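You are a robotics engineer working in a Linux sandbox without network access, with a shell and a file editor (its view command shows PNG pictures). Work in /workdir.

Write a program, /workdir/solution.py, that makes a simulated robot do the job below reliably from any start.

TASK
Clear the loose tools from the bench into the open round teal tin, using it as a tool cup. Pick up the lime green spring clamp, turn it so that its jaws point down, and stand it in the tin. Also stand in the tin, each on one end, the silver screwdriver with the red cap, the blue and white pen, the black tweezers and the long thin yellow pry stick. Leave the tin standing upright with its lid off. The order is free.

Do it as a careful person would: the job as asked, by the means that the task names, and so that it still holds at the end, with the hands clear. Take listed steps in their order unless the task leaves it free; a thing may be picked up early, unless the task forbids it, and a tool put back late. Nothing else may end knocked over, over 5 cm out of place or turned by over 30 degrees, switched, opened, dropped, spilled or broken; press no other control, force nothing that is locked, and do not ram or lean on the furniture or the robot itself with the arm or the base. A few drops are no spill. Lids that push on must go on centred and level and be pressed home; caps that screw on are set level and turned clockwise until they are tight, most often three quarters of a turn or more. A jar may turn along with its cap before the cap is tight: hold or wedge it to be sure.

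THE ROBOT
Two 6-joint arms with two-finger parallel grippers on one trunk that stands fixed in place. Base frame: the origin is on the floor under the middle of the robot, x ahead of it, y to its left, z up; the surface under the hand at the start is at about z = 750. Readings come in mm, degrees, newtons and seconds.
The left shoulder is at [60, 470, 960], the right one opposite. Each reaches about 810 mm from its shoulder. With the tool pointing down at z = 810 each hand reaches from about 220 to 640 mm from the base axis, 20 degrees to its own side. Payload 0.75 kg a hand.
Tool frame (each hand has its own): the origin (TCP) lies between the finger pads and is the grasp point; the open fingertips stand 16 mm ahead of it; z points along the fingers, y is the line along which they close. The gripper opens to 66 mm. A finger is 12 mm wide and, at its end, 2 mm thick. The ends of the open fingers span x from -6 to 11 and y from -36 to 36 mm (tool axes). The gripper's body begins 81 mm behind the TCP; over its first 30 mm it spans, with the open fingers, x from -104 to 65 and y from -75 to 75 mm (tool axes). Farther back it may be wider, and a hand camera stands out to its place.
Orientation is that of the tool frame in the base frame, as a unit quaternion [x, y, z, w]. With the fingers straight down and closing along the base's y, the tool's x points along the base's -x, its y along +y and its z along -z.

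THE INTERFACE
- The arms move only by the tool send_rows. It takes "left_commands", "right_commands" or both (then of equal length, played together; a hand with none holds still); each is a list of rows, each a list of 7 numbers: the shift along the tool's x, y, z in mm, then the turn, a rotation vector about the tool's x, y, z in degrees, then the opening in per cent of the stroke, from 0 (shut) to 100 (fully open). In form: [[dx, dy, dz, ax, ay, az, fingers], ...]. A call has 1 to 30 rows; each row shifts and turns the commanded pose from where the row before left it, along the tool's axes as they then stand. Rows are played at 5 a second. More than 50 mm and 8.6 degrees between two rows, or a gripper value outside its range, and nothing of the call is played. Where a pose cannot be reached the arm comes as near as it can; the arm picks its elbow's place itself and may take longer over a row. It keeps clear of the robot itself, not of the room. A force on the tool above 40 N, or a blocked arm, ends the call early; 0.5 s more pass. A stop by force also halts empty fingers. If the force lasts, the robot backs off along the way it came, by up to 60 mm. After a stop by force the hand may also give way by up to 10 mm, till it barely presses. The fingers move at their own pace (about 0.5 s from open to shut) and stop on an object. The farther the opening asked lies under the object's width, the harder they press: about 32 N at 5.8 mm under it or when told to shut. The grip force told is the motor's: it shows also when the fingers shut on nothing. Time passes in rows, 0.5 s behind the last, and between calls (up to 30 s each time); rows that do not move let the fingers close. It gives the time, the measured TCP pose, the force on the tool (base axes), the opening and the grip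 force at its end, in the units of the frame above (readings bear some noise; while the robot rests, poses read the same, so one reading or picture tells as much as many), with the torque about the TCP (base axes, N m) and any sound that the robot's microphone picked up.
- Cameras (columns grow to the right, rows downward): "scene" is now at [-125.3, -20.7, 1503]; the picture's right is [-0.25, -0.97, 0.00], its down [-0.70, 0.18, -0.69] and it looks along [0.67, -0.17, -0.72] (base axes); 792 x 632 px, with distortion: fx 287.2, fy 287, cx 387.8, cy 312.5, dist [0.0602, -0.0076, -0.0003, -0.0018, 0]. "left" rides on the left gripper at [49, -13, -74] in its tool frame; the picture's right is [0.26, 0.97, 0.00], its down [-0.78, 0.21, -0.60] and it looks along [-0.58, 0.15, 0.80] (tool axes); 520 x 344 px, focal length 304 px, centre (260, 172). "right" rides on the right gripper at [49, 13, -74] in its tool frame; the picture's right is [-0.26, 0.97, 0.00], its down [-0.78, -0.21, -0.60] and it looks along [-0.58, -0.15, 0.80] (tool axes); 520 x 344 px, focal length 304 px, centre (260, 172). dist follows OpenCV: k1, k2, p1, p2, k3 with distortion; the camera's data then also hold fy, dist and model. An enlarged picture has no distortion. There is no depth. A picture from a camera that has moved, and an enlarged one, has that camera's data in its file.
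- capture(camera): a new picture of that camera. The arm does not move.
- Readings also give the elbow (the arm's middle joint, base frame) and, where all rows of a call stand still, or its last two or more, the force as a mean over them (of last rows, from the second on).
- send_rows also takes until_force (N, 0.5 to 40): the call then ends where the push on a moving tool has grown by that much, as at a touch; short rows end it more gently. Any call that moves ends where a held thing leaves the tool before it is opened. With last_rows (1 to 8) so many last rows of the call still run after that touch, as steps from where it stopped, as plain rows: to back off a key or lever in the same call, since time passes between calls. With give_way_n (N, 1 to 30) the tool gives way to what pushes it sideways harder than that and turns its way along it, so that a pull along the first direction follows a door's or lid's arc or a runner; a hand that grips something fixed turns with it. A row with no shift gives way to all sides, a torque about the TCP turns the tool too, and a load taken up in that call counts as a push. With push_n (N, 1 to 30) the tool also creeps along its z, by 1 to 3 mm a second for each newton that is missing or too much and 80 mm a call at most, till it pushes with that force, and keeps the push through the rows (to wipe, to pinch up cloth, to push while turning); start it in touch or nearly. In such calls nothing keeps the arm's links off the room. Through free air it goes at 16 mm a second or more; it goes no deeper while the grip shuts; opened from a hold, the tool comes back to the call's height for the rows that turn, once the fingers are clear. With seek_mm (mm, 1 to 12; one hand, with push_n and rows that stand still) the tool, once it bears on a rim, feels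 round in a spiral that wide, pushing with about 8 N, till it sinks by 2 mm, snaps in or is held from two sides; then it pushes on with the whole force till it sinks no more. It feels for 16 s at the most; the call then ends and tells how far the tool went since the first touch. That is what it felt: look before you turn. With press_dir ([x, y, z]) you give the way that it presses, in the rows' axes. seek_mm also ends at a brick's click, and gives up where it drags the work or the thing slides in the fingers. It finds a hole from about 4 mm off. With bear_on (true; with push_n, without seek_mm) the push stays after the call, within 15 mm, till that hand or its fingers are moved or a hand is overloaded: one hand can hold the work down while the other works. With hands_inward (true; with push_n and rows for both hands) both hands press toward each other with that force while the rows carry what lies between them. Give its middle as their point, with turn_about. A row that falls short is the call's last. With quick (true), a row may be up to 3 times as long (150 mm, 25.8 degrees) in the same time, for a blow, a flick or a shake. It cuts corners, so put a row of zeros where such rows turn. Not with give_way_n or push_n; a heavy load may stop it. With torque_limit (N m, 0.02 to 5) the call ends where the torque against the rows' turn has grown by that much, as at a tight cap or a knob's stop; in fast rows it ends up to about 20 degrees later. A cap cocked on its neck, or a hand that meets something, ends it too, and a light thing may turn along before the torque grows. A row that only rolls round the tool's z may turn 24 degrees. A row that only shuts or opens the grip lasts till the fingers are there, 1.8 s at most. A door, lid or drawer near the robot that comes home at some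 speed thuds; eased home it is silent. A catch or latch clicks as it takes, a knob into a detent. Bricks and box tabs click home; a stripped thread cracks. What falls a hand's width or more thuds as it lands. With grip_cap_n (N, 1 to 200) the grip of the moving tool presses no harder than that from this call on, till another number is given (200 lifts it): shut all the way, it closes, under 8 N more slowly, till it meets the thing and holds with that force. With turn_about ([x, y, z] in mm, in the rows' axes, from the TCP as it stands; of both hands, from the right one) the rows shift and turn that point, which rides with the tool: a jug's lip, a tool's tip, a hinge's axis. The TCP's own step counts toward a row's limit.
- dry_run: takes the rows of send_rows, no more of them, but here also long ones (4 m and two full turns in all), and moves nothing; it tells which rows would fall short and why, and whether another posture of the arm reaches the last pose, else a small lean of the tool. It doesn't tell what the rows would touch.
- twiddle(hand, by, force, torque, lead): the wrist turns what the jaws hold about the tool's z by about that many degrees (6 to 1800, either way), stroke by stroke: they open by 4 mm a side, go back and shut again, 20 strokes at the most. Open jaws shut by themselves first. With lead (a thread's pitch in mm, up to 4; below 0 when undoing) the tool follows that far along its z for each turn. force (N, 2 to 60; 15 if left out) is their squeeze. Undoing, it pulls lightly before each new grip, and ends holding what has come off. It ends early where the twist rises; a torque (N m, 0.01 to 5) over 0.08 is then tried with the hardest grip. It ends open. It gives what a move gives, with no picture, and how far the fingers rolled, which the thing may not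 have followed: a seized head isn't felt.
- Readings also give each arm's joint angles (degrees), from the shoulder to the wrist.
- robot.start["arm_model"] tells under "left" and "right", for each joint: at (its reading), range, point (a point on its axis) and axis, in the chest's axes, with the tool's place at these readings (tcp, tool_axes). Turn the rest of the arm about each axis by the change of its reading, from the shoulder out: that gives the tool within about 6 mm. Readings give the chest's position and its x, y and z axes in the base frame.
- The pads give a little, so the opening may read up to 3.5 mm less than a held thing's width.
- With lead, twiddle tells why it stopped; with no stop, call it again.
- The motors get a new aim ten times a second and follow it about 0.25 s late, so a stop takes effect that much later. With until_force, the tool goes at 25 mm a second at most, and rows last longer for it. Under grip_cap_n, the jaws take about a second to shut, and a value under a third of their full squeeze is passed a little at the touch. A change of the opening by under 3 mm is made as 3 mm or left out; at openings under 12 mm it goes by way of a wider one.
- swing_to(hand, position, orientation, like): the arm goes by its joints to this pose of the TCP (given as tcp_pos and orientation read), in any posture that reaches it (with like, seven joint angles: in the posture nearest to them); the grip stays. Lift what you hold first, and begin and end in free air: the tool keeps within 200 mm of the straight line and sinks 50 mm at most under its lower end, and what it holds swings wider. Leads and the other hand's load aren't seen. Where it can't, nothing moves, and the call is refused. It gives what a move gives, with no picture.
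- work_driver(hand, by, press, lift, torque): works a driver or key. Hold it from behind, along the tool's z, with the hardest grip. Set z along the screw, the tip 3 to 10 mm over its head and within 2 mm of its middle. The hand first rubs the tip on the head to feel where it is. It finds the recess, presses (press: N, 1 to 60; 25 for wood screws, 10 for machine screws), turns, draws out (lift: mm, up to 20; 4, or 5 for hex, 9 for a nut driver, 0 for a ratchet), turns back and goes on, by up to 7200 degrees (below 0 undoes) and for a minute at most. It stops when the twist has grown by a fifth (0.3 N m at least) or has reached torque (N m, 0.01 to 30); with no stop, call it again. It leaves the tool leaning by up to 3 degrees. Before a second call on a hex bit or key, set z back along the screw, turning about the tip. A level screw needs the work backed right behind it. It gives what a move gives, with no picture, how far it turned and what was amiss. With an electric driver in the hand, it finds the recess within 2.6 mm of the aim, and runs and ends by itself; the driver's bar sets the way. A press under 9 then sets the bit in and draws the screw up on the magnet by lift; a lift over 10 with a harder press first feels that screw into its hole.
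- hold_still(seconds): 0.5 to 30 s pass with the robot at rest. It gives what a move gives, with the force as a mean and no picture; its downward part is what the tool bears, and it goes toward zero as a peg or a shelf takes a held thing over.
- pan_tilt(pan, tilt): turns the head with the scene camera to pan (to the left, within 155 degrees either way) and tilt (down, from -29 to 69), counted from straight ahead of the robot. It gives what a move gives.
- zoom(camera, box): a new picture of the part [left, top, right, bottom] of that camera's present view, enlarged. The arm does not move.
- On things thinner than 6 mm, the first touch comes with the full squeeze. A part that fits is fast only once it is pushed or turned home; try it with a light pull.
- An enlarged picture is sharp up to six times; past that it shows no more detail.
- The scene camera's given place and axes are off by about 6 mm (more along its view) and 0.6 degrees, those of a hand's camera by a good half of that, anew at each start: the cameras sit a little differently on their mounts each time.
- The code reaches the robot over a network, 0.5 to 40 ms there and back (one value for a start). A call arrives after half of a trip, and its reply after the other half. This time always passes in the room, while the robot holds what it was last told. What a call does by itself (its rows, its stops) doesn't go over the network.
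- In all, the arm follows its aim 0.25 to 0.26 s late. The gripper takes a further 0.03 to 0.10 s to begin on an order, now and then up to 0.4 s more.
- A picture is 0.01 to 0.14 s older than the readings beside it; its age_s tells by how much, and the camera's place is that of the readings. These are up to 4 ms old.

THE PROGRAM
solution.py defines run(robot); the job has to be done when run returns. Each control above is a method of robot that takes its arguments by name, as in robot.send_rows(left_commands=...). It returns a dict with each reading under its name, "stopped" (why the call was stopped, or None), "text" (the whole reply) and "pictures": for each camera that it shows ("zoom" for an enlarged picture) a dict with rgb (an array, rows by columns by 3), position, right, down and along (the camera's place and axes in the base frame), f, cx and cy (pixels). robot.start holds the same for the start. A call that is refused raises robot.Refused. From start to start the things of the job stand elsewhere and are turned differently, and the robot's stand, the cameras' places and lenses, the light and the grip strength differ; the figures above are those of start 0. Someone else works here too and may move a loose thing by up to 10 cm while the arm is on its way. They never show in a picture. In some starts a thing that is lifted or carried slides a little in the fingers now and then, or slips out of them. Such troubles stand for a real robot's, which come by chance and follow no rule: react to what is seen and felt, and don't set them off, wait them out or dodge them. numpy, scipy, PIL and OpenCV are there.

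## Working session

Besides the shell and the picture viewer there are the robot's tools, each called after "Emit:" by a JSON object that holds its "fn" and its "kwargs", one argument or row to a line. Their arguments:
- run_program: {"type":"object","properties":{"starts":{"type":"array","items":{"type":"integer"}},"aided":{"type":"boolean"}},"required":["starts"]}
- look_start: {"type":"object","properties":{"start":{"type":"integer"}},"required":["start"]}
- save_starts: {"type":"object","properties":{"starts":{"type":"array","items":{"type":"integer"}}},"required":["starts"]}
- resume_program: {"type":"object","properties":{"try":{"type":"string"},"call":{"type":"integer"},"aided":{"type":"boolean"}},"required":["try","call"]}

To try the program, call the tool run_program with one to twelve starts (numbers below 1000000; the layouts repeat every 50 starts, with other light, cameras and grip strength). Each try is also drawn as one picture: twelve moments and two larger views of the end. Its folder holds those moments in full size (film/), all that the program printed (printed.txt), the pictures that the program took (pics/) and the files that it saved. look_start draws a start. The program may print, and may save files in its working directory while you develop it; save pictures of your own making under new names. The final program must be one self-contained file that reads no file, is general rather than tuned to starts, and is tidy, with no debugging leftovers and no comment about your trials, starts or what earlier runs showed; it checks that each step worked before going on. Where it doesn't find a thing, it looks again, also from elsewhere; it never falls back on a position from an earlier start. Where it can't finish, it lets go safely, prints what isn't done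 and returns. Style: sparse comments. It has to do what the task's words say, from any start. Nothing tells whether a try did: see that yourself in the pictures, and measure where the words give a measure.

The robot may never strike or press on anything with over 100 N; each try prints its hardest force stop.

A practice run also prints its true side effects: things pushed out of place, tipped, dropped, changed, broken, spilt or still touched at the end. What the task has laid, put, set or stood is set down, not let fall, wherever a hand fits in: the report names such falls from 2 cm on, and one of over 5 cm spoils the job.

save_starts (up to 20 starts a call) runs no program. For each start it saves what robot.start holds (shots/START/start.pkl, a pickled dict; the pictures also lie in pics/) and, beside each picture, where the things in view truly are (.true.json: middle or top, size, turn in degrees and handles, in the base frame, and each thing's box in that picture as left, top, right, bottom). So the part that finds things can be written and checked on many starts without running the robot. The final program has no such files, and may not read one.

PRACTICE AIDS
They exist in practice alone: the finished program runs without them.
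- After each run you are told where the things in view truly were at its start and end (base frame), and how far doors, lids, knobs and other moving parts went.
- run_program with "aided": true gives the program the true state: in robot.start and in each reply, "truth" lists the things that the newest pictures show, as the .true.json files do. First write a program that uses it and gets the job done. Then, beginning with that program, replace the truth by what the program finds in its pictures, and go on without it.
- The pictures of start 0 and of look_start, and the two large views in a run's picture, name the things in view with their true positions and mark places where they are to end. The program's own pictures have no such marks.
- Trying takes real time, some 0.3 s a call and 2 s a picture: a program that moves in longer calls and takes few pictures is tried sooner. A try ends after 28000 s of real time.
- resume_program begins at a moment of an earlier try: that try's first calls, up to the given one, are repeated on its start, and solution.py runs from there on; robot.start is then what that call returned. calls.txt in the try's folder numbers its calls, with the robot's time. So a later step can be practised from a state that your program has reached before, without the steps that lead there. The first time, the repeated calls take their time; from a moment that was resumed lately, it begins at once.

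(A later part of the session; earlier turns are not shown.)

Emit:
{"fn": "run_program", "kwargs": {
  "starts": [0],
  "aided": true
}}

```text
start 0: the program ran to its end; ended at 13 s after 14 calls; force stops 0; side effects: none; picture: runs/003_start0/film.png
truly, at the start (base frame, mm): lime spring clamp middle [387.0, -146.0, 755.0], turned -147.0 degrees; teal tin top [517.0, -12.0, 754.0], turned -152.0 degrees; red capped screwdriver middle [421.0, 94.0, 755.0], turned -155.0 degrees; blue pen middle [472.0, -287.0, 755.0], turned -130.0 degrees; black tweezers middle [604.0, 138.0, 754.0], turned 91.0 degrees; yellow pry stick middle [416.0, 229.0, 752.0], turned -47.0 degrees; clamp arm middle [378.0, -133.0, 755.0], turned to -0.0 degrees (shut 0.0, open 28.0); teal tin lid middle [550.0, 280.0, 755.0], turned -90.0 degrees; teal tin middle [517.0, -12.0, 781.0], turned -152.0 degrees; black tweezers leg middle [608.0, 138.0, 754.0], turned to -0.0 degrees (shut 0.0, open 4.0); heating plate switch middle [663.0, 210.0, 782.0], turned to -9.0 degrees (shut -9.0, open 9.0); heat dial middle [653.0, 64.0, 779.0], turned to 0.0 degrees (shut 0.0, open 180.0); shielded earpiece speaker middle [647.0, 280.0, 754.0], turned -88.0 degrees; clear mixed flex bag middle [673.0, 282.0, 754.0]; slim earpiece speaker middle [675.0, 281.0, 753.0], turned -91.0 degrees; glue brush middle [620.0, -162.0, 754.0], turned -90.0 degrees
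truly, at the end (base frame, mm): lime spring clamp middle [387.0, -146.0, 755.0], turned -147.0 degrees; teal tin top [517.0, -12.0, 754.0], turned -152.0 degrees; red capped screwdriver middle [421.0, 94.0, 755.0], turned -155.0 degrees; blue pen middle [472.0, -287.0, 755.0], turned -130.0 degrees; black tweezers middle [604.0, 138.0, 754.0], turned 91.0 degrees; yellow pry stick middle [416.0, 229.0, 752.0], turned -47.0 degrees; teal tin middle [517.0, -12.0, 781.0], turned -152.0 degrees; clamp arm middle [378.0, -133.0, 755.0], turned to -0.0 degrees (shut 0.0, open 28.0); teal tin lid middle [550.0, 280.0, 755.0], turned -90.0 degrees; heat dial middle [653.0, 64.0, 779.0], turned to 0.0 degrees (shut 0.0, open 180.0); heating plate switch middle [663.0, 210.0, 782.0], turned to -9.0 degrees (shut -9.0, open 9.0); speaker tester middle [675.0, -45.0, 763.0], turned -90.0 degrees; logic board middle [635.0, -335.0, 751.0], turned -95.0 degrees; logic board middle [635.0, -260.0, 751.0], turned -86.0 degrees; glue pot lid middle [638.0, -403.0, 766.0], turned -90.0 degrees; heating plate middle [735.0, 130.0, 784.0], turned -90.0 degrees
truly, parts that move: clamp arm turns from 0 (shut) to 28 (open) degrees: -0 at the start, -0 to -0 on the way, -0 at the end; black tweezers leg turns from 0 (shut) to 4 (open) degrees: -0 at the start, -0 to -0 on the way, -0 at the end; heating plate switch turns from -9 (shut) to 9 (open) degrees: -9 at the start, -9 to -9 on the way, -9 at the end; heat dial turns from 0 (shut) to 180 (open) degrees: 0 at the start, 0 to 0 on the way, 0 at the end; red capped screwdriver swivel turns from 0 (shut) to 360 (open) degrees: -0 at the start, -0 to -0 on the way, -0 at the end; test button slides from 0 (shut) to 2 (open) mm: -0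 at the start, -0 to -0 on the way, -0 at the end
ize': [76.0, 17.0, 10.0], 'yaw': -147.0, 'tilt': 0, 'foot_top_z': [750.0, 760.0]}, {'name': 'teal tin', 'top': [517.0, -12.0, 754.0], 'size': [40.0, 40.0], 'yaw': -152.0}, {'name': 'red capped screwdriver', 'centre': [421.0, 94.0, 755.0], 'size': [120.0, 9.0, 9.0], 'yaw': -155.0, 'tilt': 1, 'foot_top_z': [750.0, 760.0]}, {'name': 'blue pen', 'centre': [472.0, -287.0, 755.0], 'size': [136.0, 10.0, 10.0], 'yaw': -130.0, 'tilt': 1, 'foot_top_z': [749.0, 761.0]}, {'name': 'black tweezers', 'centre': [604.0, 138.0, 754.0], 'size': [112.0, 6.0, 8.0], 'yaw': 91.0, 'tilt': 1, 'foot_top_z': [749.0, 759.0]}, {'name': 'yellow pry stick', 'centre': [416.0, 229.0, 752.0], 'size': [124.0, 5.0, 5.0], 'yaw': -47.0, 'tilt': 0, 'foot_top_z': [750.0, 755.0]}, {'name': 'red capped screwdriver swivel', 'centre': [362.0, 67.0, 755.0], 'moves': 'turns', 'axis': [-0.91, -0.42, 0.01], 'pivot': [359.0, 65.0, 756.0], 'now': -0.0, 'shut_open': [0.0, 360.0]}, {'name': 'teal tin', 'centre': [517.0, -12.0, 781.0], 'size': [60.0, 60.0, 62.0], 'yaw': -152.0, 'tilt': 0, 'foot_top_z': [750.0, 812.0]}, {'name': 'clamp arm', 'centre': [378.0, -133.0, 755.0], 'moves': 'turns', 'axis': [0.0, 0.0, 1.0], 'pivot': [387.0, -136.0, 750.0], 'now': -0.0, 'shut_open': [0.0, 28.0]}, {'name': 'black tweezers leg', 'centre': [608.0, 138.0, 754.0], 'moves': 'turns', 'axis': [0.0, 0.02, 1.0], 'pivot': [607.0, 96.0, 755.0], 'now': -0.0, 'shut_open': [0.0, 4.0]}, {'name': 'teal tin lid', 'centre': [550.0, 280.0, 755.0], 'size': [65.0, 64.0, 11.0], 'yaw': -90.0, 'tilt': 0, 'foot_top_z': [750.0, 761.0]}, {'name': 'heat dial', 'centre': [653.0, 64.0, 779.0], 'handles': [[650.0, 64.0, 779.0]], 'moves': 'turns', 'axis': [1.0, 0.0, 0.0], 'pivot': [665.0, 64.0, 779.0], 'now': 0.0,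 'shut_open': [0.0, 180.0]}, {'name': 'heating plate switch', 'centre': [663.0, 210.0, 782.0], 'moves': 'turns', 'axis': [0.0, 1.0, 0.0], 'pivot': [665.0, 210.0, 782.0], 'now': -9.0, 'shut_open': [-9.0, 9.0]}, {'name': 'test button', 'centre': [645.0, -75.0, 773.0], 'handles': [[645.0, -75.0, 774.0]], 'moves': 'slides', 'axis': [0.0, 0.0, -1.0], 'now': -0.0, 'shut_open': [0.0, 2.0]}, {'name': 'shielded earpiece speaker', 'centre': [647.0, 280.0, 754.0], 'size': [53.0, 30.0, 4.0], 'yaw': -88.0, 'tilt': 0, 'foot_top_z': [752.0, 756.0]}, {'name': 'speaker tester', 'centre': [675.0, -45.0, 763.0], 'size': [100.0, 112.0, 27.0], 'yaw': -90.0, 'tilt': 0, 'foot_top_z': [750.0, 777.0]}], 'pictures': {}}
2.46 times; it has an f, cx and cy of its own
```

```bash
cd /workdir; ls runs/003_start0 runs/003_start0/pics runs/003_start0/film; cut -c1-400 runs/003_start0/printed.txt; cat runs/003_start0/calls.txt | cut -c1-200
```

```text
runs/003_start0:
calls.txt
film
film.png
pics
printed.txt
solution.py

runs/003_start0/film:
00_0s.png
01_0s.png
02_5s.png
03_5s.png
04_5s.png
05_5s.png
06_12s.png
07_12s.png
08_12s.png
09_12s.png
10_13s.png
11_13s.png

runs/003_start0/pics:
000_left.json
000_left.png
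000_right.json
000_right.png
000_scene.json
000_scene.png
001_zoom.json
001_zoom.png
002_zoom.json
002_zoom.png
003_zoom.json
003_zoom.png
007_zoom.json
007_zoom.png
009_zoom.json
009_zoom.png
014_left.json
014_left.png
016_zoom.json
016_zoom.png
['Refused', 'start']
{'position': array([-125.3,  -20.7, 1503. ]), 'right': array([-0.2452, -0.9695,  0.    ]), 'down': array([-0.7005,  0.1772, -0.6913]), 'along': array([ 0.6702, -0.1695, -0.7226]), 'f': 883.7, 'cx': 590.1, 'cy': 194.3, 'age_s': 0.028, 'rgb': (632, 792, 3)}
3.08 times; it has an f, cx and cy of its own
{'position': array([-125.3,  -20.7, 1503. ]), 'right': array([-0.2452, -0.9695,  0.    ]), 'down': array([-0.7005,  0.1772, -0.6913]), 'along': array([ 0.6702, -0.1695, -0.7226]), 'f': 2840.0, 'cx': 894.5, 'cy': 163.3, 'age_s': 0.044, 'rgb': (632, 792, 3)}
9.89 times; it has an f, cx and cy of its own
{'position': array([-125.3,  -20.7, 1503. ]), 'right': array([-0.2452, -0.9695,  0.    ]), 'down': array([-0.7005,  0.1772, -0.6913]), 'along': array([ 0.6702, -0.1695, -0.7226]), 'f': 3794.3, 'cx': 419.3, 'cy': -244.4, 'age_s': 0.038, 'rgb': (632, 792, 3)}
13.21 times; it has an f, cx and cy of its own
right t 2.1 err [ 1.   2.9 -4.3] [-0.2  0.7  0.2] None [] [11.9, 7.5, 2.7]
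time_s: 2.1
left_tcp_pos: [382.0, 171.0, 974.1]
left_orientation: [0.001, 1.0, 0.004, -0.004]
left_force: [-1.5, 3.3, -1.9]
left_moment: [-0.24, -0.16, 0.0]
left_grip_width: 66.0
left_finger_force: 0.1
left_joint angles: [42.9, 17.4, 0.0, 83.1, 0.0, 80.2, 42.8]
left_elbow: [166.9, 369.9, 1228.0]
right_tcp_pos: [331.0, -297.1, 995.7]
right_orientation: [-0.002, 1.0, -0.002, -0.006]
right_force: [11.9, 7.5, 2.7]
right_moment: [-0.19, 0.26, -0.01]
right_grip_width: 66.0
right_finger_force: 0.0
right_joint angles: [32.4, -5.2, 0.0, 108.5, 0.2, 77.5, 32.1]
right_elbow: [86.9, -453.3, 1264.2]
right joints allow a turn about the tool's z of: [140.0, -200.0]
chest position: [0.0, 0.0, 959.9]
chest axes: [[1.0, 0.0, 0.0], [0.0, 1.0, 0.0], [0.0, 0.0, 1.0]]
head pan, tilt: [-14.2, 46.3]
left t 5.4 err [0.2 2.2 5.6] [-0.2 -0.2  0.2] None [] [-5.4, 6.4, 2.0]
{'position': array([-125.3,  -20.7, 1503. ]), 'right': array([-0.2452, -0.9695,  0.    ]), 'down': array([-0.7005,  0.1772, -0.6913]), 'along': array([ 0.6702, -0.1695, -0.7226]), 'f': 1628.5, 'cx': 1098.4, 'cy': 296.3, 'age_s': 0.028, 'rgb': (632, 792, 3)}
5.67 times; it has an f, cx and cy of its own
left t 7.8 err [ 0.6 -1.2  8.2] [-0.1 -1.3 -0.3] None [] [0.2, -2.2, 5.1]
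{'position': array([-125.3,  -20.7, 1503. ]), 'right': array([-0.2452, -0.9695,  0.    ]), 'down': array([-0.7005,  0.1772, -0.6913]), 'along': array([ 0.6702, -0.1695, -0.7226]), 'f': 1630.7, 'cx': 1158.7, 'cy': 245.6, 'age_s': 0.047, 'rgb': (632, 792, 3)}
5.68 times; it has an f, cx and cy of its own
left t 9.2 err [-0.3 -1.2  6.9] [-0.4 -1.  -0.2] None [] [2.0, -0.6, 4.1]
time_s: 11.7
left_tcp_pos: [379.4, 98.8, 956.1]
left_orientation: [0.615, 0.608, -0.351, 0.359]
left_force: [1.6, 0.3, 3.1]
left_mean force: [1.59, -0.72, 3.71]
left_moment: [0.01, -0.01, -0.24]
left_grip_width: 7.1
left_finger_force: 0.1
left_joint angles: [31.8, 14.8, 0.0, 112.0, 80.7, 48.1, -115.5]
left_elbow: [174.3, 398.9, 1235.2]
right_tcp_pos: [330.6, -299.0, 995.6]
right_orientation: [-0.001, 1.0, -0.001, -0.005]
right_force: [8.6, 5.4, 1.0]
right_mean force: [8.04, 5.61, 0.56]
right_moment: [-0.16, 0.15, -0.02]
right_grip_width: 66.0
right_finger_force: 0.1
right_joint angles: [32.2, -5.6, 0.0, 108.9, 0.3, 77.3, 32.0]
right_elbow: [85.9, -454.1, 1264.1]
chest position: [0.0, 0.0, 959.9]
chest axes: [[1.0, 0.0, 0.0], [0.0, 1.0, 0.0], [0.0, 0.0, 1.0]]
head pan, tilt: [-14.2, 46.3]
left t 12.6 err [-0.6 -1.2  6. ] [-0.3 -0.8 -0. ] None [] [-2.5, 0.9, 3.2]
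taken
{'stopped': None, 'text': 'left hand would fall short: row 1 (row 1: joint 2 at its end (1 is at the shoulder); short by 70.0 mm and 0.0 degrees; no clear posture reaches the last pose from here)', 'left hand would fall short': 'row 1 (row 1: joint 2 at its end (1 is at the shoulder); short by 70.0 mm and 0.0 degrees; no clear posture reaches the last pose from here)', 'truth': [{'name': 'lime spr
2.46 times; it has an f, cx and cy of its own
1 0.1 s zoom
2 0.1 s zoom
3 0.2 s zoom
4 2.1 s send_rows
5 5.4 s send_rows
6 5.4 s zoom
7 7.8 s send_rows
8 7.8 s zoom
9 9.2 s send_rows
10 11.7 s hold_still
11 12.6 s send_rows
12 12.6 s capture
13 12.7 s dry_run
14 12.7 s zoom
```

View /workdir/runs/003_start0/film.png

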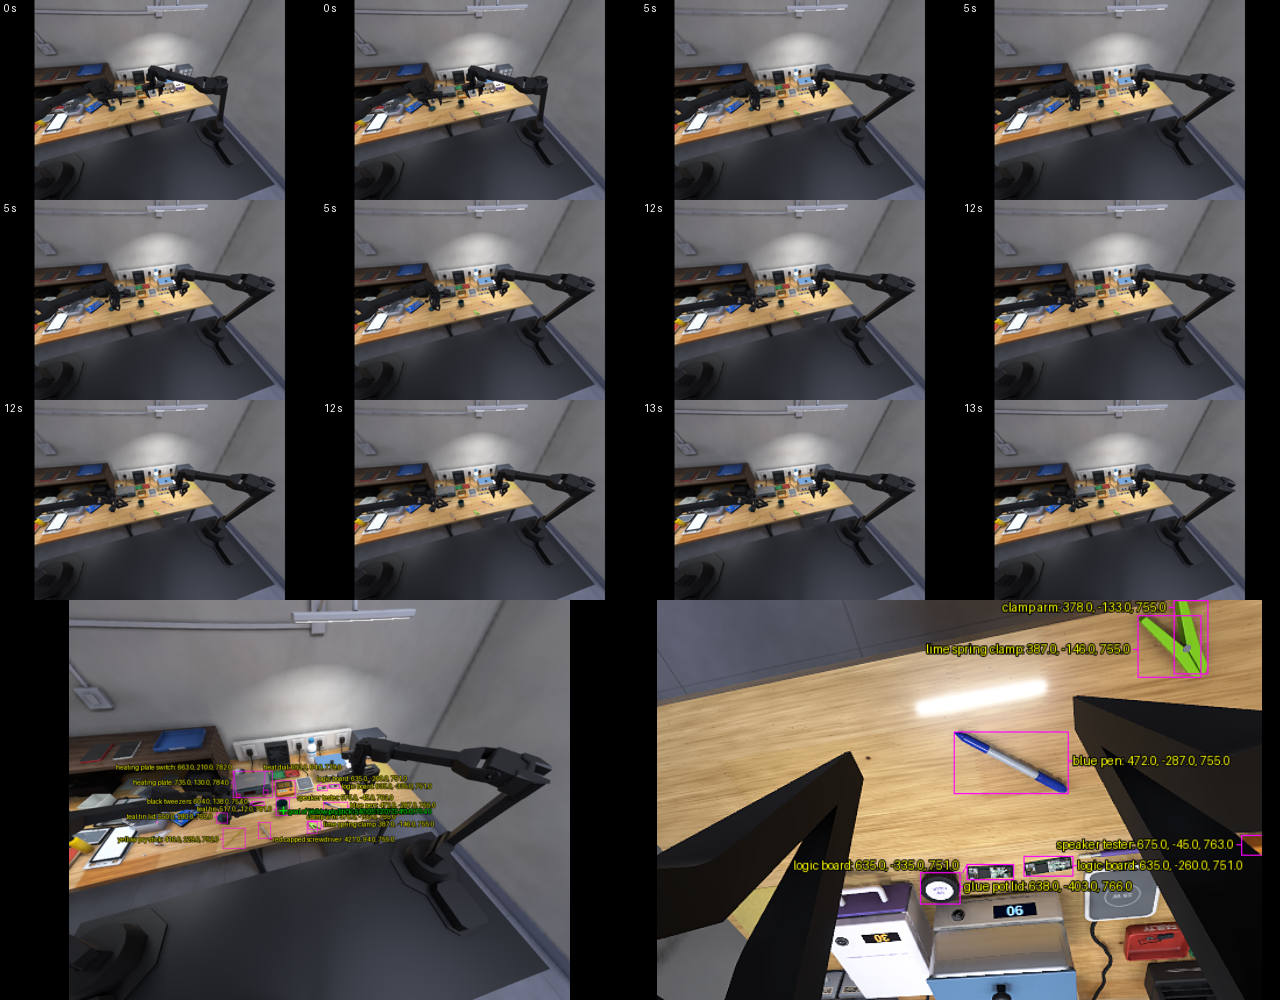

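View /workdir/runs/003_start0/pics/001_zoom.png

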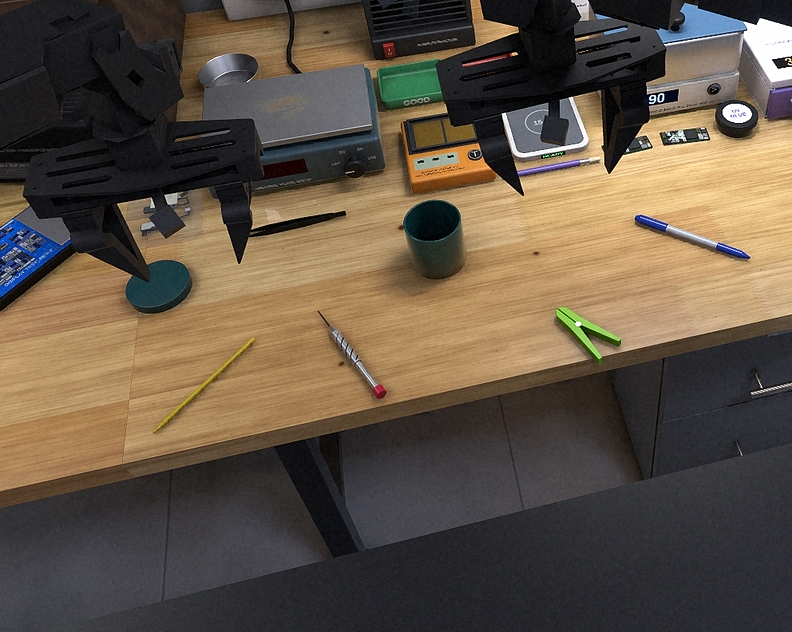

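```bash
cd /workdir; cat > mont.py <<'E'
import sys
from PIL import Image
out=sys.argv[1]; cols=int(sys.argv[2]); w=int(sys.argv[3]); fs=sys.argv[4:]
ims=[Image.open(f).convert('RGB') for f in fs]
ims=[i.resize((w,int(i.height*w/i.width)),Image.LANCZOS) for i in ims]
h=max(i.height for i in ims)
W=Image.new('RGB',(cols*w,h*((len(ims)+cols-1)//cols)))
from PIL import ImageDraw
for k,i in enumerate(ims):
    ImageDraw.Draw(i).text((3,3),'/'.join(fs[k].split('/')[-3::2]),fill=(255,255,0))
    W.paste(i,((k%cols)*w,(k//cols)*h))
W.save(out)
E
P=runs/003_start0/pics; python3 mont.py v/a.png 2 700 $P/002_zoom.png $P/003_zoom.png $P/007_zoom.png $P/009_zoom.png $P/014_left.png $P/016_zoom.png
```

```text
(no output)
```

View /workdir/v/a.png

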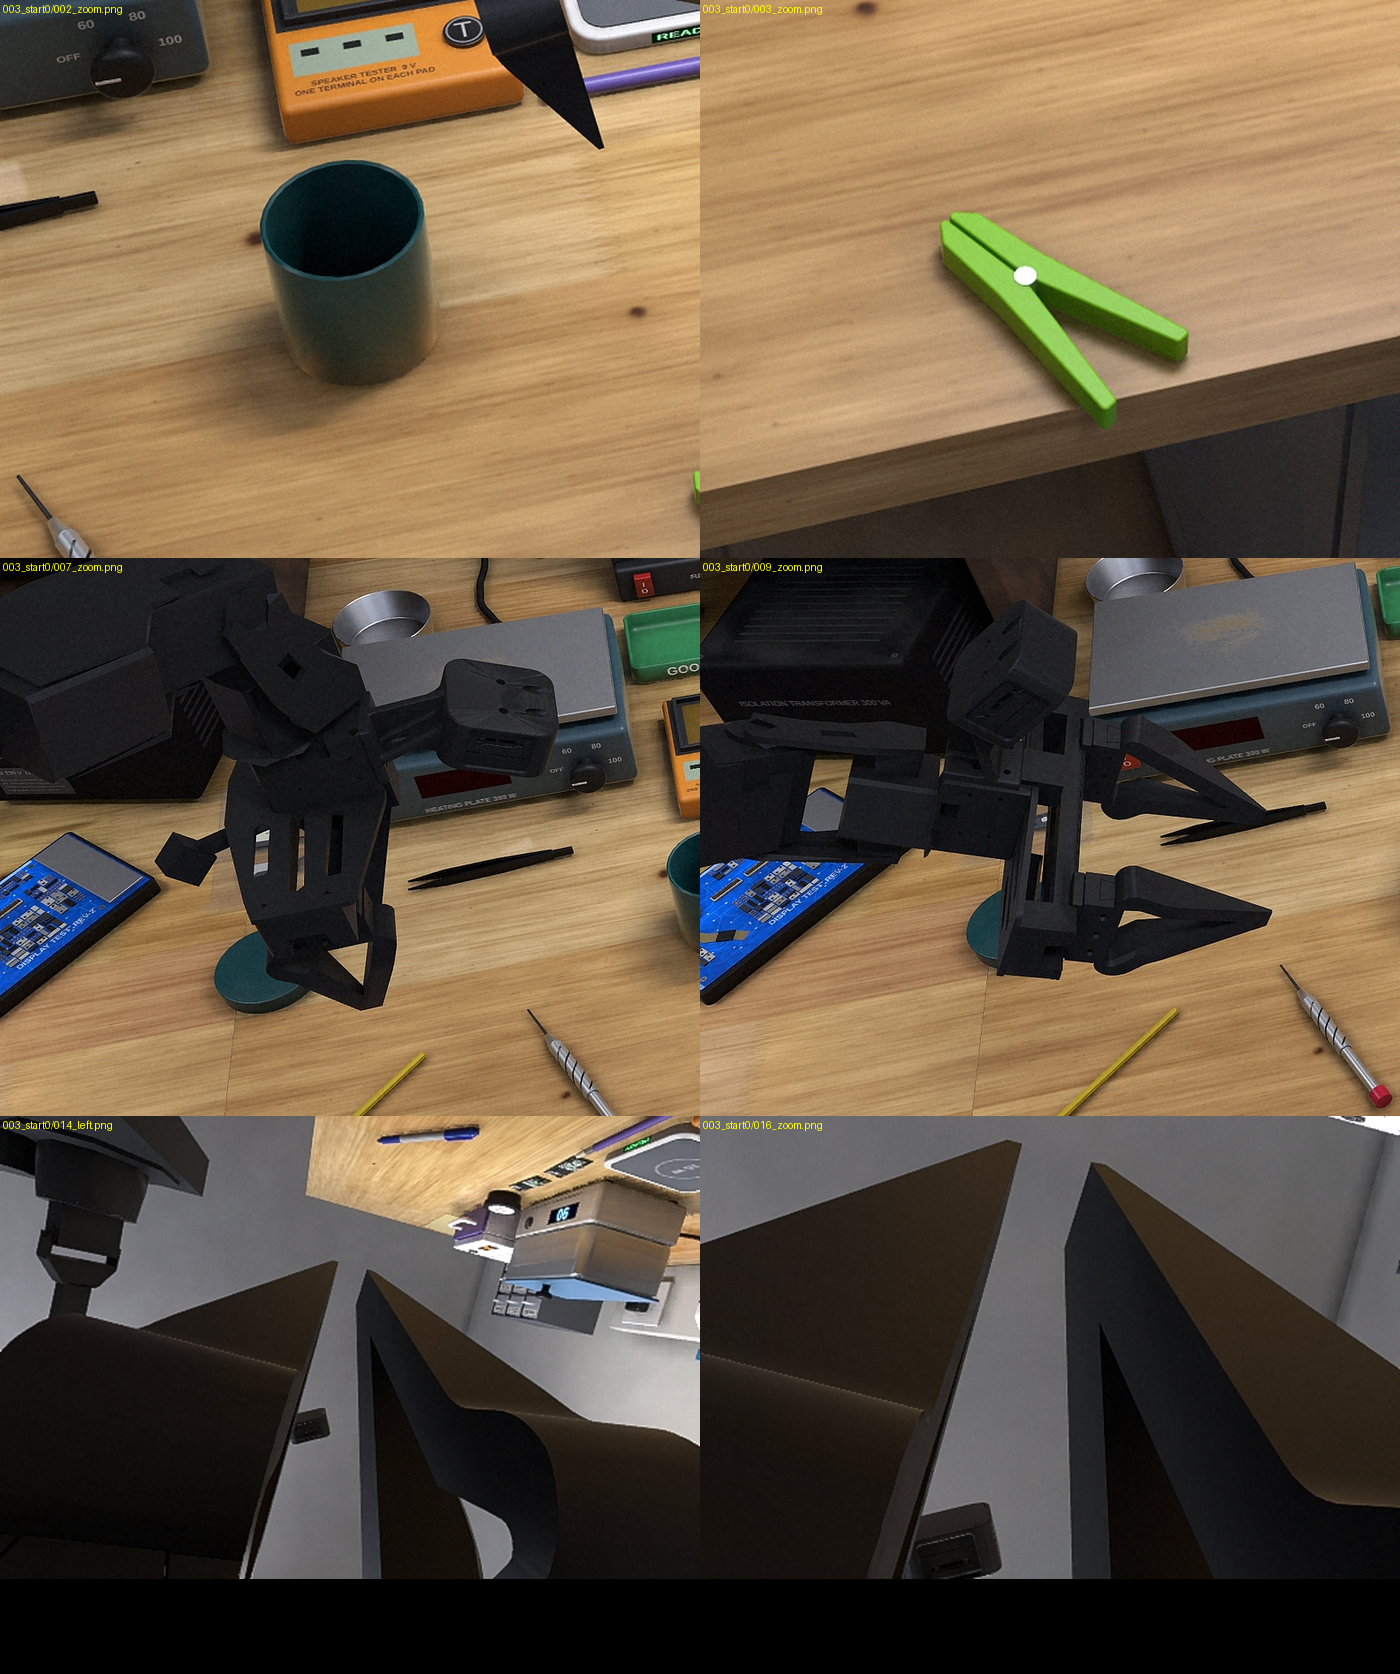

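```bash
cd /workdir; cat > chk.py <<'E'
import json,pickle,numpy as np,cv2
def proj(p,P):
    d=np.array(P)-p['position']
    x,y=d@p['right']/(d@p['along']),d@p['down']/(d@p['along'])
    if 'dist' in p:
        k1,k2,p1,p2,k3=p['dist']; r2=x*x+y*y; s=1+k1*r2+k2*r2*r2
        x,y=x*s+2*p1*x*y+p2*(r2+2*x*x),y*s+p1*(r2+2*y*y)+2*p2*x*y
    return np.array([p['cx']+p['f']*x,p['cy']+p.get('fy',p['f'])*y])
for s in range(20):
    st=pickle.load(open(f'shots/{s}/start.pkl','rb'))
    for c in ['left','right','scene']:
        p=st['pictures'][c]; out=[]
        for t in json.load(open(f'shots/{s}/pics/000_{c}.true.json'))['things']:
            if 'box' in t and t['name'] in('teal tin lid','blue pen','yellow pry stick','glue brush','red capped screwdriver','logic board'):
                b=t['box']
                if min(b)<2 or b[2]>p['rgb'].shape[1]-2: continue
                a=np.radians(t['yaw']); d=np.array([np.cos(a),np.sin(a),0])*t['size'][0]/2
                q=(proj(p,t['centre']+d)+proj(p,t['centre']-d))/2
                e=np.array([(b[0]+b[2])/2,(b[1]+b[3])/2])-q
                out.append(f"{t['name'].split()[-1][:4]}{np.round(np.degrees(e/p['f']),1)}")
        print(s,c,*out)
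E
python3 chk.py
```

```text
0 left stic[-1.3  1. ] lid[-1.2  0.7]
0 right pen[ 1.  -2.2] brus[ 0.1 -1.3]
0 scene scre[0.1 0. ] pen[ 0.  -0.3] stic[0.1 0.1] lid[-0.2  0.1] brus[ 0.5 -0.2]
1 left stic[-0.5 -1.3] lid[-0.5 -1.1]
1 right pen[-1.6 -0.9] brus[-1.3 -1.8] boar[-1.  -1.6]
1 scene scre[ 0.4 -0. ] pen[0.5 0.1] stic[0.6 0.1] lid[0.6 0.2] brus[1.  0.1] boar[0.4 0. ]
2 left stic[ 3.8 -1.6] lid[ 1.3 -1.7]
2 right pen[ 0.4 -1.6]
2 scene scre[ 0.8 -0.3] pen[ 0.7 -0.1] stic[ 0.9 -0.4] lid[ 1.  -0.4]
3 left lid[-0.7 -1.7]
3 right pen[-0.4 -0.3]
3 scene scre[0.5 1. ] pen[0.5 0.8] stic[0.4 0.8] lid[0.5 0.8]
4 left stic[-2.8  2.1] lid[-2.9  1.7]
4 right pen[-1.8 -1.1]
4 scene scre[ 0.2 -0.6] pen[ 0.3 -0.6] stic[ 0.  -0.6] lid[ 0.1 -0.5]
5 left stic[ 1.4 -2.3] lid[ 1.2 -2.2]
5 right pen[-1.7  2. ]
5 scene scre[-1.  -0.3] pen[-0.6 -0.6] stic[-1.1 -0.3] lid[-1.4 -0.3]
6 left lid[-0.6 -0.7]
6 right pen[-0.8  1.9]
6 scene scre[-0.2 -0.3] pen[-0.6 -0.4] stic[-0.  -0.1] lid[-0.2 -0.1]
7 left scre[2.1 1.5] stic[0.9 2.5] lid[0.6 2.1]
7 right
7 scene scre[ 0.2 -0.5] pen[ 0.3 -0.4] stic[ 0.1 -0.7] lid[ 0.2 -0.6]
8 left scre[3.4 1.1] stic[0.1 2.1] lid[2.5 1.6]
8 right
8 scene scre[ 0.1 -0.2] pen[ 0.2 -0.3] stic[ 0.  -0.3] lid[ 0.1 -0.3]
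9 left scre[-2.8 -1.7] stic[-2.1 -1.1] lid[-1.5 -0.8]
9 right scre[-6.8 -2.6] pen[-3.8 -1.3] brus[-4.8 -1. ]
9 scene scre[-0.  -0.3] pen[-0.  -0.4] stic[-0.  -0.2] lid[ 0.  -0.2]
10 left scre[ 2.1 -3.9] lid[-0.3  0.3]
10 right pen[ 0.1 -5. ] brus[-0.6 -3.8] boar[-1.  -4.7]
10 scene scre[-0.6  0.1] pen[-0.6  0.1] stic[-0.7  0.1] lid[-0.9  0.2] brus[-0.2  0.1]
11 left stic[-1.2 -0. ] lid[-1.2 -0.2]
11 right pen[-2.9 -0.5] brus[-2.7 -0.9]
11 scene scre[0.6 0.1] pen[0.8 0. ] stic[0.6 0.2] lid[0.5 0.2]
12 left lid[4.5 0.6]
12 right brus[-1.5 -0.3]
12 scene scre[-0.4  0.3] pen[-0.4  0.5] stic[-0.4  0.4] lid[-0.4  0.5] brus[-0.7  0.5]
13 left lid[-1.4 -3.9]
13 right scre[-4.5  1. ] pen[-2.8  1.5]
13 scene scre[-0.1 -0.6] pen[ 0.1 -0.7] stic[-0.4 -0.2] lid[-0.5 -0.2]
14 left scre[-1.   2.7] stic[-1.6  2.7] lid[-1.2  2.5]
14 right
14 scene scre[ 0.3 -0. ] pen[0.3 0.3] stic[ 0.5 -0.2] lid[ 0.4 -0.1]
15 left stic[-0.2 -2.3] lid[ 0.1 -2.3]
15 right scre[-0.3  3.8] pen[0.2 3.5]
15 scene scre[-0.1  0.2] pen[-0.1  0.1] stic[-0.  0.] lid[-0.1  0.1]
16 left scre[-3.5 -7.5] stic[-3.1 -2.7] lid[-2.8 -2.8]
16 right scre[ 1.8 -3.4] pen[2.9 2.1]
16 scene scre[-0.2  0.3] pen[-0.1  0.2] stic[-0.1  0.3] lid[-0.3  0.4]
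17 left lid[ 0.1 -3.8]
17 right scre[-2.7 -2.2] pen[-3.3 -3.1] stic[-2.9 -3.5]
17 scene scre[-0.4  0.1] pen[-0.5 -0.1] stic[-0.5  0.2] lid[-0.6  0.2]
18 left lid[0.2 3.5]
18 right
18 scene scre[ 0.5 -0. ] pen[0.4 0.1] stic[0.4 0. ] lid[0.5 0.1]
19 left stic[-1.  -3.5] lid[-1.  -2.9]
19 right pen[ 2.  -3.7] brus[ 1.5 -3.1] boar[ 1.4 -3.3]
19 scene scre[ 0.4 -0.2] pen[ 0.5 -0.1] stic[ 0.3 -0.2] lid[ 0.2 -0.2] brus[ 0.4 -0.3] boar[ 0.4 -0.2]
```

```bash
mkdir -p /workdir/src; cd /workdir; cat > src/kin.py <<'E'
import numpy as np
from scipy.spatial.transform import Rotation

SIDE = {"left": -1.0, "right": 1.0}
SHOULDER = {"left": np.array([60.0, 470.0, 960.0]), "right": np.array([60.0, -470.0, 960.0])}
UPPER, FORE, HAND, CRANK = 305.94, 300.0, 200.0, 11.31
UP = np.array([0.0, 0.0, 1.0])


def turn(axis, deg):
    v = np.eye(3)["xyz".index(axis)] if isinstance(axis, str) else np.asarray(axis, float)
    return Rotation.from_rotvec(v / np.linalg.norm(v) * np.radians(deg)).as_matrix()


def fk(hand, q):
    s = SIDE[hand]
    yaw = turn("z", s * q[0])
    fore = yaw @ turn("y", q[1] + q[2])
    R = fore @ turn("z", s * q[3]) @ turn("y", q[4]) @ turn("z", s * q[5])
    elbow = SHOULDER[hand] + UPPER * (yaw @ turn("y", q[1] + CRANK))[:, 2]
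    return elbow + FORE * fore[:, 2] + HAND * R[:, 2], R


def ik(hand, p, R):
    s = SIDE[hand]
    w = p - HAND * R[:, 2] - SHOULDER[hand]
    d = np.linalg.norm(w)
    if not 150 < d < UPPER + FORE - 1:
        return None
    az = np.degrees(np.arctan2(w[1], w[0]))
    lift = np.degrees(np.arccos(w[2] / d) - np.arccos((UPPER**2 + d * d - FORE**2) / (2 * UPPER * d)))
    bend = np.degrees(np.arccos((d * d - UPPER**2 - FORE**2) / (2 * UPPER * FORE)))
    M = (turn("z", az) @ turn("y", lift + bend)).T @ R
    wrist = np.degrees([np.arctan2(M[1, 2], M[0, 2]), np.arccos(np.clip(M[2, 2], -1, 1)), np.arctan2(M[2, 1], -M[2, 0])])
    return np.array([s * az, lift - CRANK, bend + CRANK, s * wrist[0], wrist[1], s * wrist[2]])
E
python3 -c "
import sys; sys.path.insert(0,'src')
from kin import *
import pickle
for s in range(3):
  st=pickle.load(open(f'shots/{s}/start.pkl','rb'))
  for h in SIDE:
    R=Rotation.from_quat(st[h+'_orientation']).as_matrix()
    print(ik(h,np.array(st[h+'_tcp_pos']),R).round(1),st[h+'_joint angles'])
print(ik('left',np.array([379.4, 98.8, 956.1]),Rotation.from_quat([0.615, 0.608, -0.351, 0.359]).as_matrix()))
print(fk('left',[31.8,14.8,112,80.7,48.1,-115.5]))
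"
cat > src/t1.py <<'E'
def run(robot):
    st=robot.start; sc=st['pictures']['scene']
    pose=lambda r,h:(np.array(r[h+'_tcp_pos']),Rotation.from_quat(r[h+'_orientation']).as_matrix())
    cmd={h:pose(st,h) for h in SIDE}
    def rows_for(h,poses,g):
        p0,R0=cmd[h]; rows=[]
        for p,R in poses:
            rows.append([*(R0.T@(p-p0)),*np.degrees(Rotation.from_matrix(R0.T@R).as_rotvec()),g]); p0,R0=p,R
        cmd[h]=(p0,R0); return rows
    def send(h,poses,g,tag='',**k):
        for i in range(0,len(poses),30):
            r=getattr(robot,'send_rows')(**{h+'_commands':rows_for(h,poses[i:i+30],g)},**k)
        q,Q=pose(r,h); p,R=cmd[h]
        print(tag,h,'t',r['time_s'],'pos',q,'err',np.round(q-p,1),np.round(np.degrees(Rotation.from_matrix(Q@R.T).as_rotvec()),1),r['stopped'],r[h+'_force'],r[h+'_grip_width'])
        return r
    def jmove(h,p,R,g=100,tag=''):
        a,b=ik(h,*cmd[h]),ik(h,np.array(p,float),R); n=int(np.abs(b-a).sum()/7)+2
        return send(h,[fk(h,a+(b-a)*(i+1)/n) for i in range(n)],g,tag)
    def step(h,d,g=100,n=1,tag='',**k):
        p,R=cmd[h]; return send(h,[(p+np.array(d)*(i+1)/n,R) for i in range(n)],g,tag+str(d),**k)
    def zoom(P,half):
        d=np.array(P)-sc['position']; u,v=sc['cx']+sc['f']*d@sc['right']/(d@sc['along']), sc['cy']+sc['f']*d@sc['down']/(d@sc['along'])
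        return robot.zoom(camera='scene',box=[int(u-half),int(v-half*0.8),int(u+half),int(v+half*0.8)])
    D=turn('y',180)
    jmove('right',[330,-470,1000],D)
    P=np.array([370,60,900.]); los=P-sc['position']; los/=np.linalg.norm(los)
    z=np.array([0,-1.,0]); z-=los*(z@los); z/=np.linalg.norm(z)
    for R,g in [(np.c_[np.cross(los,z),los,z],100),(np.c_[los,np.cross(z,los),z],100),(np.c_[los,np.cross(z,los),z],12)]:
        print(ik('left',P,R)); r=jmove('left',P,R,g); print(r['left_joint angles'],r['left_orientation']); zoom(P-60*z,50)
    R=turn('z',-50)@turn('y',115)
    jmove('left',[480,80,900],R,12)
    for d in [[0,0,0],[0,0,-2],[0,0,-2],[0,0,-2],[0,0,-10],[0,0,2],[0,0,2],[0,0,2],[0,0,2],[0,0,2],[0,0,10],[2,0,0],[2,0,0],[2,0,0],[10,0,0],[-2,0,0],[-2,0,0],[-2,0,0],[-2,0,0],[-10,0,0],[0,10,0],[0,-3,0],[0,-3,0],[0,-3,0]]:
        step('left',d,12)
    jmove('left',[480,180,900],D,40)
    jmove('left',[480,180,800],D,40)
    for i in range(16): step('left',[0,0,-3],40)
    step('left',[0,0,0],0,n=3)
    step('left',[0,0,40],40,n=3)
    r=step('left',[0,0,-45],40,n=10,until_force=6); print(r['text'])
    step('left',[0,0,0],40)
    step('left',[0,0,40],40,n=3)
E
cat src/kin.py src/t1.py > solution.py
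```

```text
[42.9 17.3 83.1 -0.  80.2 42.8] [42.9, 17.4, 0.0, 83.1, 0.0, 80.1, 42.8]
[52.4 19.1 68.1 -0.1 93.5 52.3] [52.4, 19.3, 0.0, 67.9, 0.0, 93.5, 52.2]
[30.1  5.5 83.2  0.1 91.8 30. ] [30.1, 5.6, 0.0, 83.2, 0.2, 91.8, 30.0]
[55.3 33.4 50.6  0.1 96.7 55.3] [55.3, 33.5, 0.0, 50.5, 0.0, 96.7, 55.3]
[32.7 10.  85.4 -0.1 85.2 32.6] [32.7, 10.1, 0.0, 85.4, 0.0, 85.2, 32.5]
[51.7 15.2 76.1 -0.1 89.4 51.6] [51.7, 15.3, 0.0, 76.0, 0.0, 89.5, 51.5]
[  31.81018185   14.7495634   112.01851176   80.67664832   48.18339313
 -115.43367787]
(array([379.82937473,  98.84542246, 955.73952064]), array([[ 0.0146257 ,  0.99987392,  0.00618301],
       [ 0.4963972 , -0.00189296, -0.86809345],
       [-0.8679723 ,  0.0157657 , -0.4963623 ]]))
```

Emit:
{"fn": "run_program", "kwargs": {
  "starts": [0]
}}

```text
start 0: the program ran to its end; ended at 94 s after 62 calls; force stops 1, the hardest at 40 N; side effects: none; picture: runs/004_start0/film.png
truly, at the start (base frame, mm): lime spring clamp middle [387.0, -146.0, 755.0], turned -147.0 degrees; teal tin top [517.0, -12.0, 754.0], turned -152.0 degrees; red capped screwdriver middle [421.0, 94.0, 755.0], turned -155.0 degrees; blue pen middle [472.0, -287.0, 755.0], turned -130.0 degrees; black tweezers middle [604.0, 138.0, 754.0], turned 91.0 degrees; yellow pry stick middle [416.0, 229.0, 752.0], turned -47.0 degrees; clamp arm middle [378.0, -133.0, 755.0], turned to -0.0 degrees (shut 0.0, open 28.0); teal tin lid middle [550.0, 280.0, 755.0], turned -90.0 degrees; teal tin middle [517.0, -12.0, 781.0], turned -152.0 degrees; black tweezers leg middle [608.0, 138.0, 754.0], turned to -0.0 degrees (shut 0.0, open 4.0); heating plate switch middle [663.0, 210.0, 782.0], turned to -9.0 degrees (shut -9.0,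 open 9.0); heat dial middle [653.0, 64.0, 779.0], turned to 0.0 degrees (shut 0.0, open 180.0); shielded earpiece speaker middle [647.0, 280.0, 754.0], turned -88.0 degrees; clear mixed flex bag middle [673.0, 282.0, 754.0]; slim earpiece speaker middle [675.0, 281.0, 753.0], turned -91.0 degrees; glue brush middle [620.0, -162.0, 754.0], turned -90.0 degrees
truly, at the end (base frame, mm): lime spring clamp middle [387.0, -146.0, 755.0], turned -147.0 degrees; teal tin top [517.0, -12.0, 754.0], turned -152.0 degrees; red capped screwdriver middle [421.0, 94.0, 755.0], turned -155.0 degrees; blue pen middle [472.0, -287.0, 755.0], turned -130.0 degrees; black tweezers middle [604.0, 138.0, 754.0], turned 91.0 degrees; yellow pry stick middle [416.0, 229.0, 752.0], turned -47.0 degrees; teal tin lid middle [550.0, 280.0, 755.0], turned -90.0 degrees; black tweezers leg middle [608.0, 138.0, 754.0], turned to -0.0 degrees (shut 0.0, open 4.0); red capped screwdriver swivel middle [362.0, 67.0, 755.0], turned to -0.0 degrees (shut 0.0, open 360.0); heating plate switch middle [663.0, 210.0, 782.0], turned to -9.0 degrees (shut -9.0, open 9.0); shielded earpiece speaker middle [647.0, 280.0, 754.0], turned -88.0 degrees; teal tin middle [517.0, -12.0, 781.0], turned -152.0 degrees; heat dial middle [653.0, 64.0, 779.0], turned to 0.0 degrees (shut 0.0, open 180.0); clear mixed flex bag middle [673.0, 282.0, 754.0]; slim earpiece speaker middle [675.0, 281.0, 753.0], turned -91.0 degrees; charging port middle [696.0, 282.0, 754.0], turned 91.0 degrees
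truly, parts that move: clamp arm turns from 0 (shut) to 28 (open) degrees: -0 at the start, -0 to -0 on the way, -0 at the end; black tweezers leg turns from 0 (shut) to 4 (open) degrees: -0 at the start, -0 to -0 on the way, -0 at the end; heating plate switch turns from -9 (shut) to 9 (open) degrees: -9 at the start, -9 to -9 on the way, -9 at the end; heat dial turns from 0 (shut) to 180 (open) degrees: 0 at the start, 0 to 0 on the way, 0 at the end; curing button slides from 0 (shut) to 2 (open) mm: -0 at the start, -0 to -0 on the way, -0 at the end; test button slides from 0 (shut) to 2 (open) mm: -0 at the start, -0 to -0 on the way, -0 at the end; red capped screwdriver swivel turns from 0 (shut) to 360 (open) degrees: -0 at the start, -0 to -0 on the way, -0 at the end
.2 pos [481.1 178.6 774.9] err [ 1.1 -1.4  7.9] [-0.5 -0.2 -0. ] None [-3.5, 2.2, 4.9] 26.0
[0, 0, -3] left t 86.0 pos [481.4 178.3 771.8] err [ 1.4 -1.7  7.8] [-0.6 -0.2 -0. ] None [-4.6, 1.9, 4.6] 26.0
[0, 0, -3] left t 86.7 pos [481.9 177.9 769.6] err [ 1.9 -2.1  8.6] [-0.7 -0.5 -0. ] None [0.6, -1.2, 4.5] 26.0
[0, 0, -3] left t 87.5 pos [481.3 178.3 765.7] err [ 1.3 -1.7  7.7] [-0.5 -0.2 -0. ] None [-3.5, 1.5, 5.7] 26.0
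[0, 0, -3] left t 88.3 pos [481.3 178.2 765.7] err [ 1.3 -1.8 10.7] [-0.5 -0.2 -0. ] None [-8.9, 5.4, 10.0] 26.2
[0, 0, -3] left t 89.0 pos [481.5 178.  765.6] err [ 1.5 -2.  13.6] [-0.6 -0.3  0.2] None [-10.8, 7.2, 14.4] 26.7
[0, 0, 0] left t 89.8 pos [482.8 179.7 765.8] err [ 2.8 -0.3 13.8] [-0.5 -0.5  0.5] stopped in row 1 (left hand): the force on the tool passed its limit at 40 N (the readings are from after the stop); the commanded pose is now the measured one [0.5, -1.2, 2.6] 16.6
[0, 0, 40] left t 90.9 pos [477.3 184.  789.8] err [-2.7  4.  -2.2] [0.9 1.3 0.5] None [-1.2, -0.2, -8.6] 26.5
[0, 0, -45] left t 92.1 pos [478.5 183.5 790.2] err [-1.5  3.5 43.2] [0.7 1.  0.3] stopped in row 3 (left hand): the force on the tool changed by as much as was asked; the commanded pose now lies on the row's line, as far along as the tool got [-4.5, 3.6, -1.6] 26.5
time_s: 92.1
left_tcp_pos: [478.5, 183.5, 790.2]
left_orientation: [-0.003, 1.0, 0.006, -0.009]
left_force: [-4.5, 3.6, -1.6]
left_moment: [-0.15, -0.39, -0.04]
left_grip_width: 26.5
left_finger_force: 0.1
left_joint angles: [34.4, 43.5, 0.0, 75.8, 0.0, 61.9, 34.8]
left_elbow: [266.0, 329.1, 1136.8]
right_tcp_pos: [330.3, -469.3, 998.3]
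right_orientation: [-0.002, 1.0, 0.01, 0.0]
right_force: [2.0, -0.3, 1.6]
right_moment: [0.0, 0.15, -0.02]
right_grip_width: 66.0
right_finger_force: 0.1
right_joint angles: [-0.7, -15.3, 0.0, 118.3, 1.1, 77.1, -1.2]
right_elbow: [37.9, -470.0, 1264.9]
left joints allow a turn about the tool's z of: [210.0, -140.0]
chest position: [0.0, 0.0, 959.9]
chest axes: [[1.0, 0.0, 0.0], [0.0, 1.0, 0.0], [0.0, 0.0, 1.0]]
head pan, tilt: [-14.2, 46.3]
stops so far: 1, the hardest at 40 N
stopped in row 3 (left hand): the force on the tool changed by as much as was asked; the commanded pose now lies on the row's line, as far along as the tool got
[0, 0, 0] left t 92.8 pos [478.5 183.5 790.2] err [-1.5  3.5 43.2] [0.7 1.  0.3] None [-4.6, 3.4, -1.2] 26.5
[0, 0, 40] left t 94.0 pos [475.9 185.2 814.8] err [-4.1  5.2 27.8] [1.7 2.5 0.5] None [0.6, -0.1, -7.4] 26.5
```

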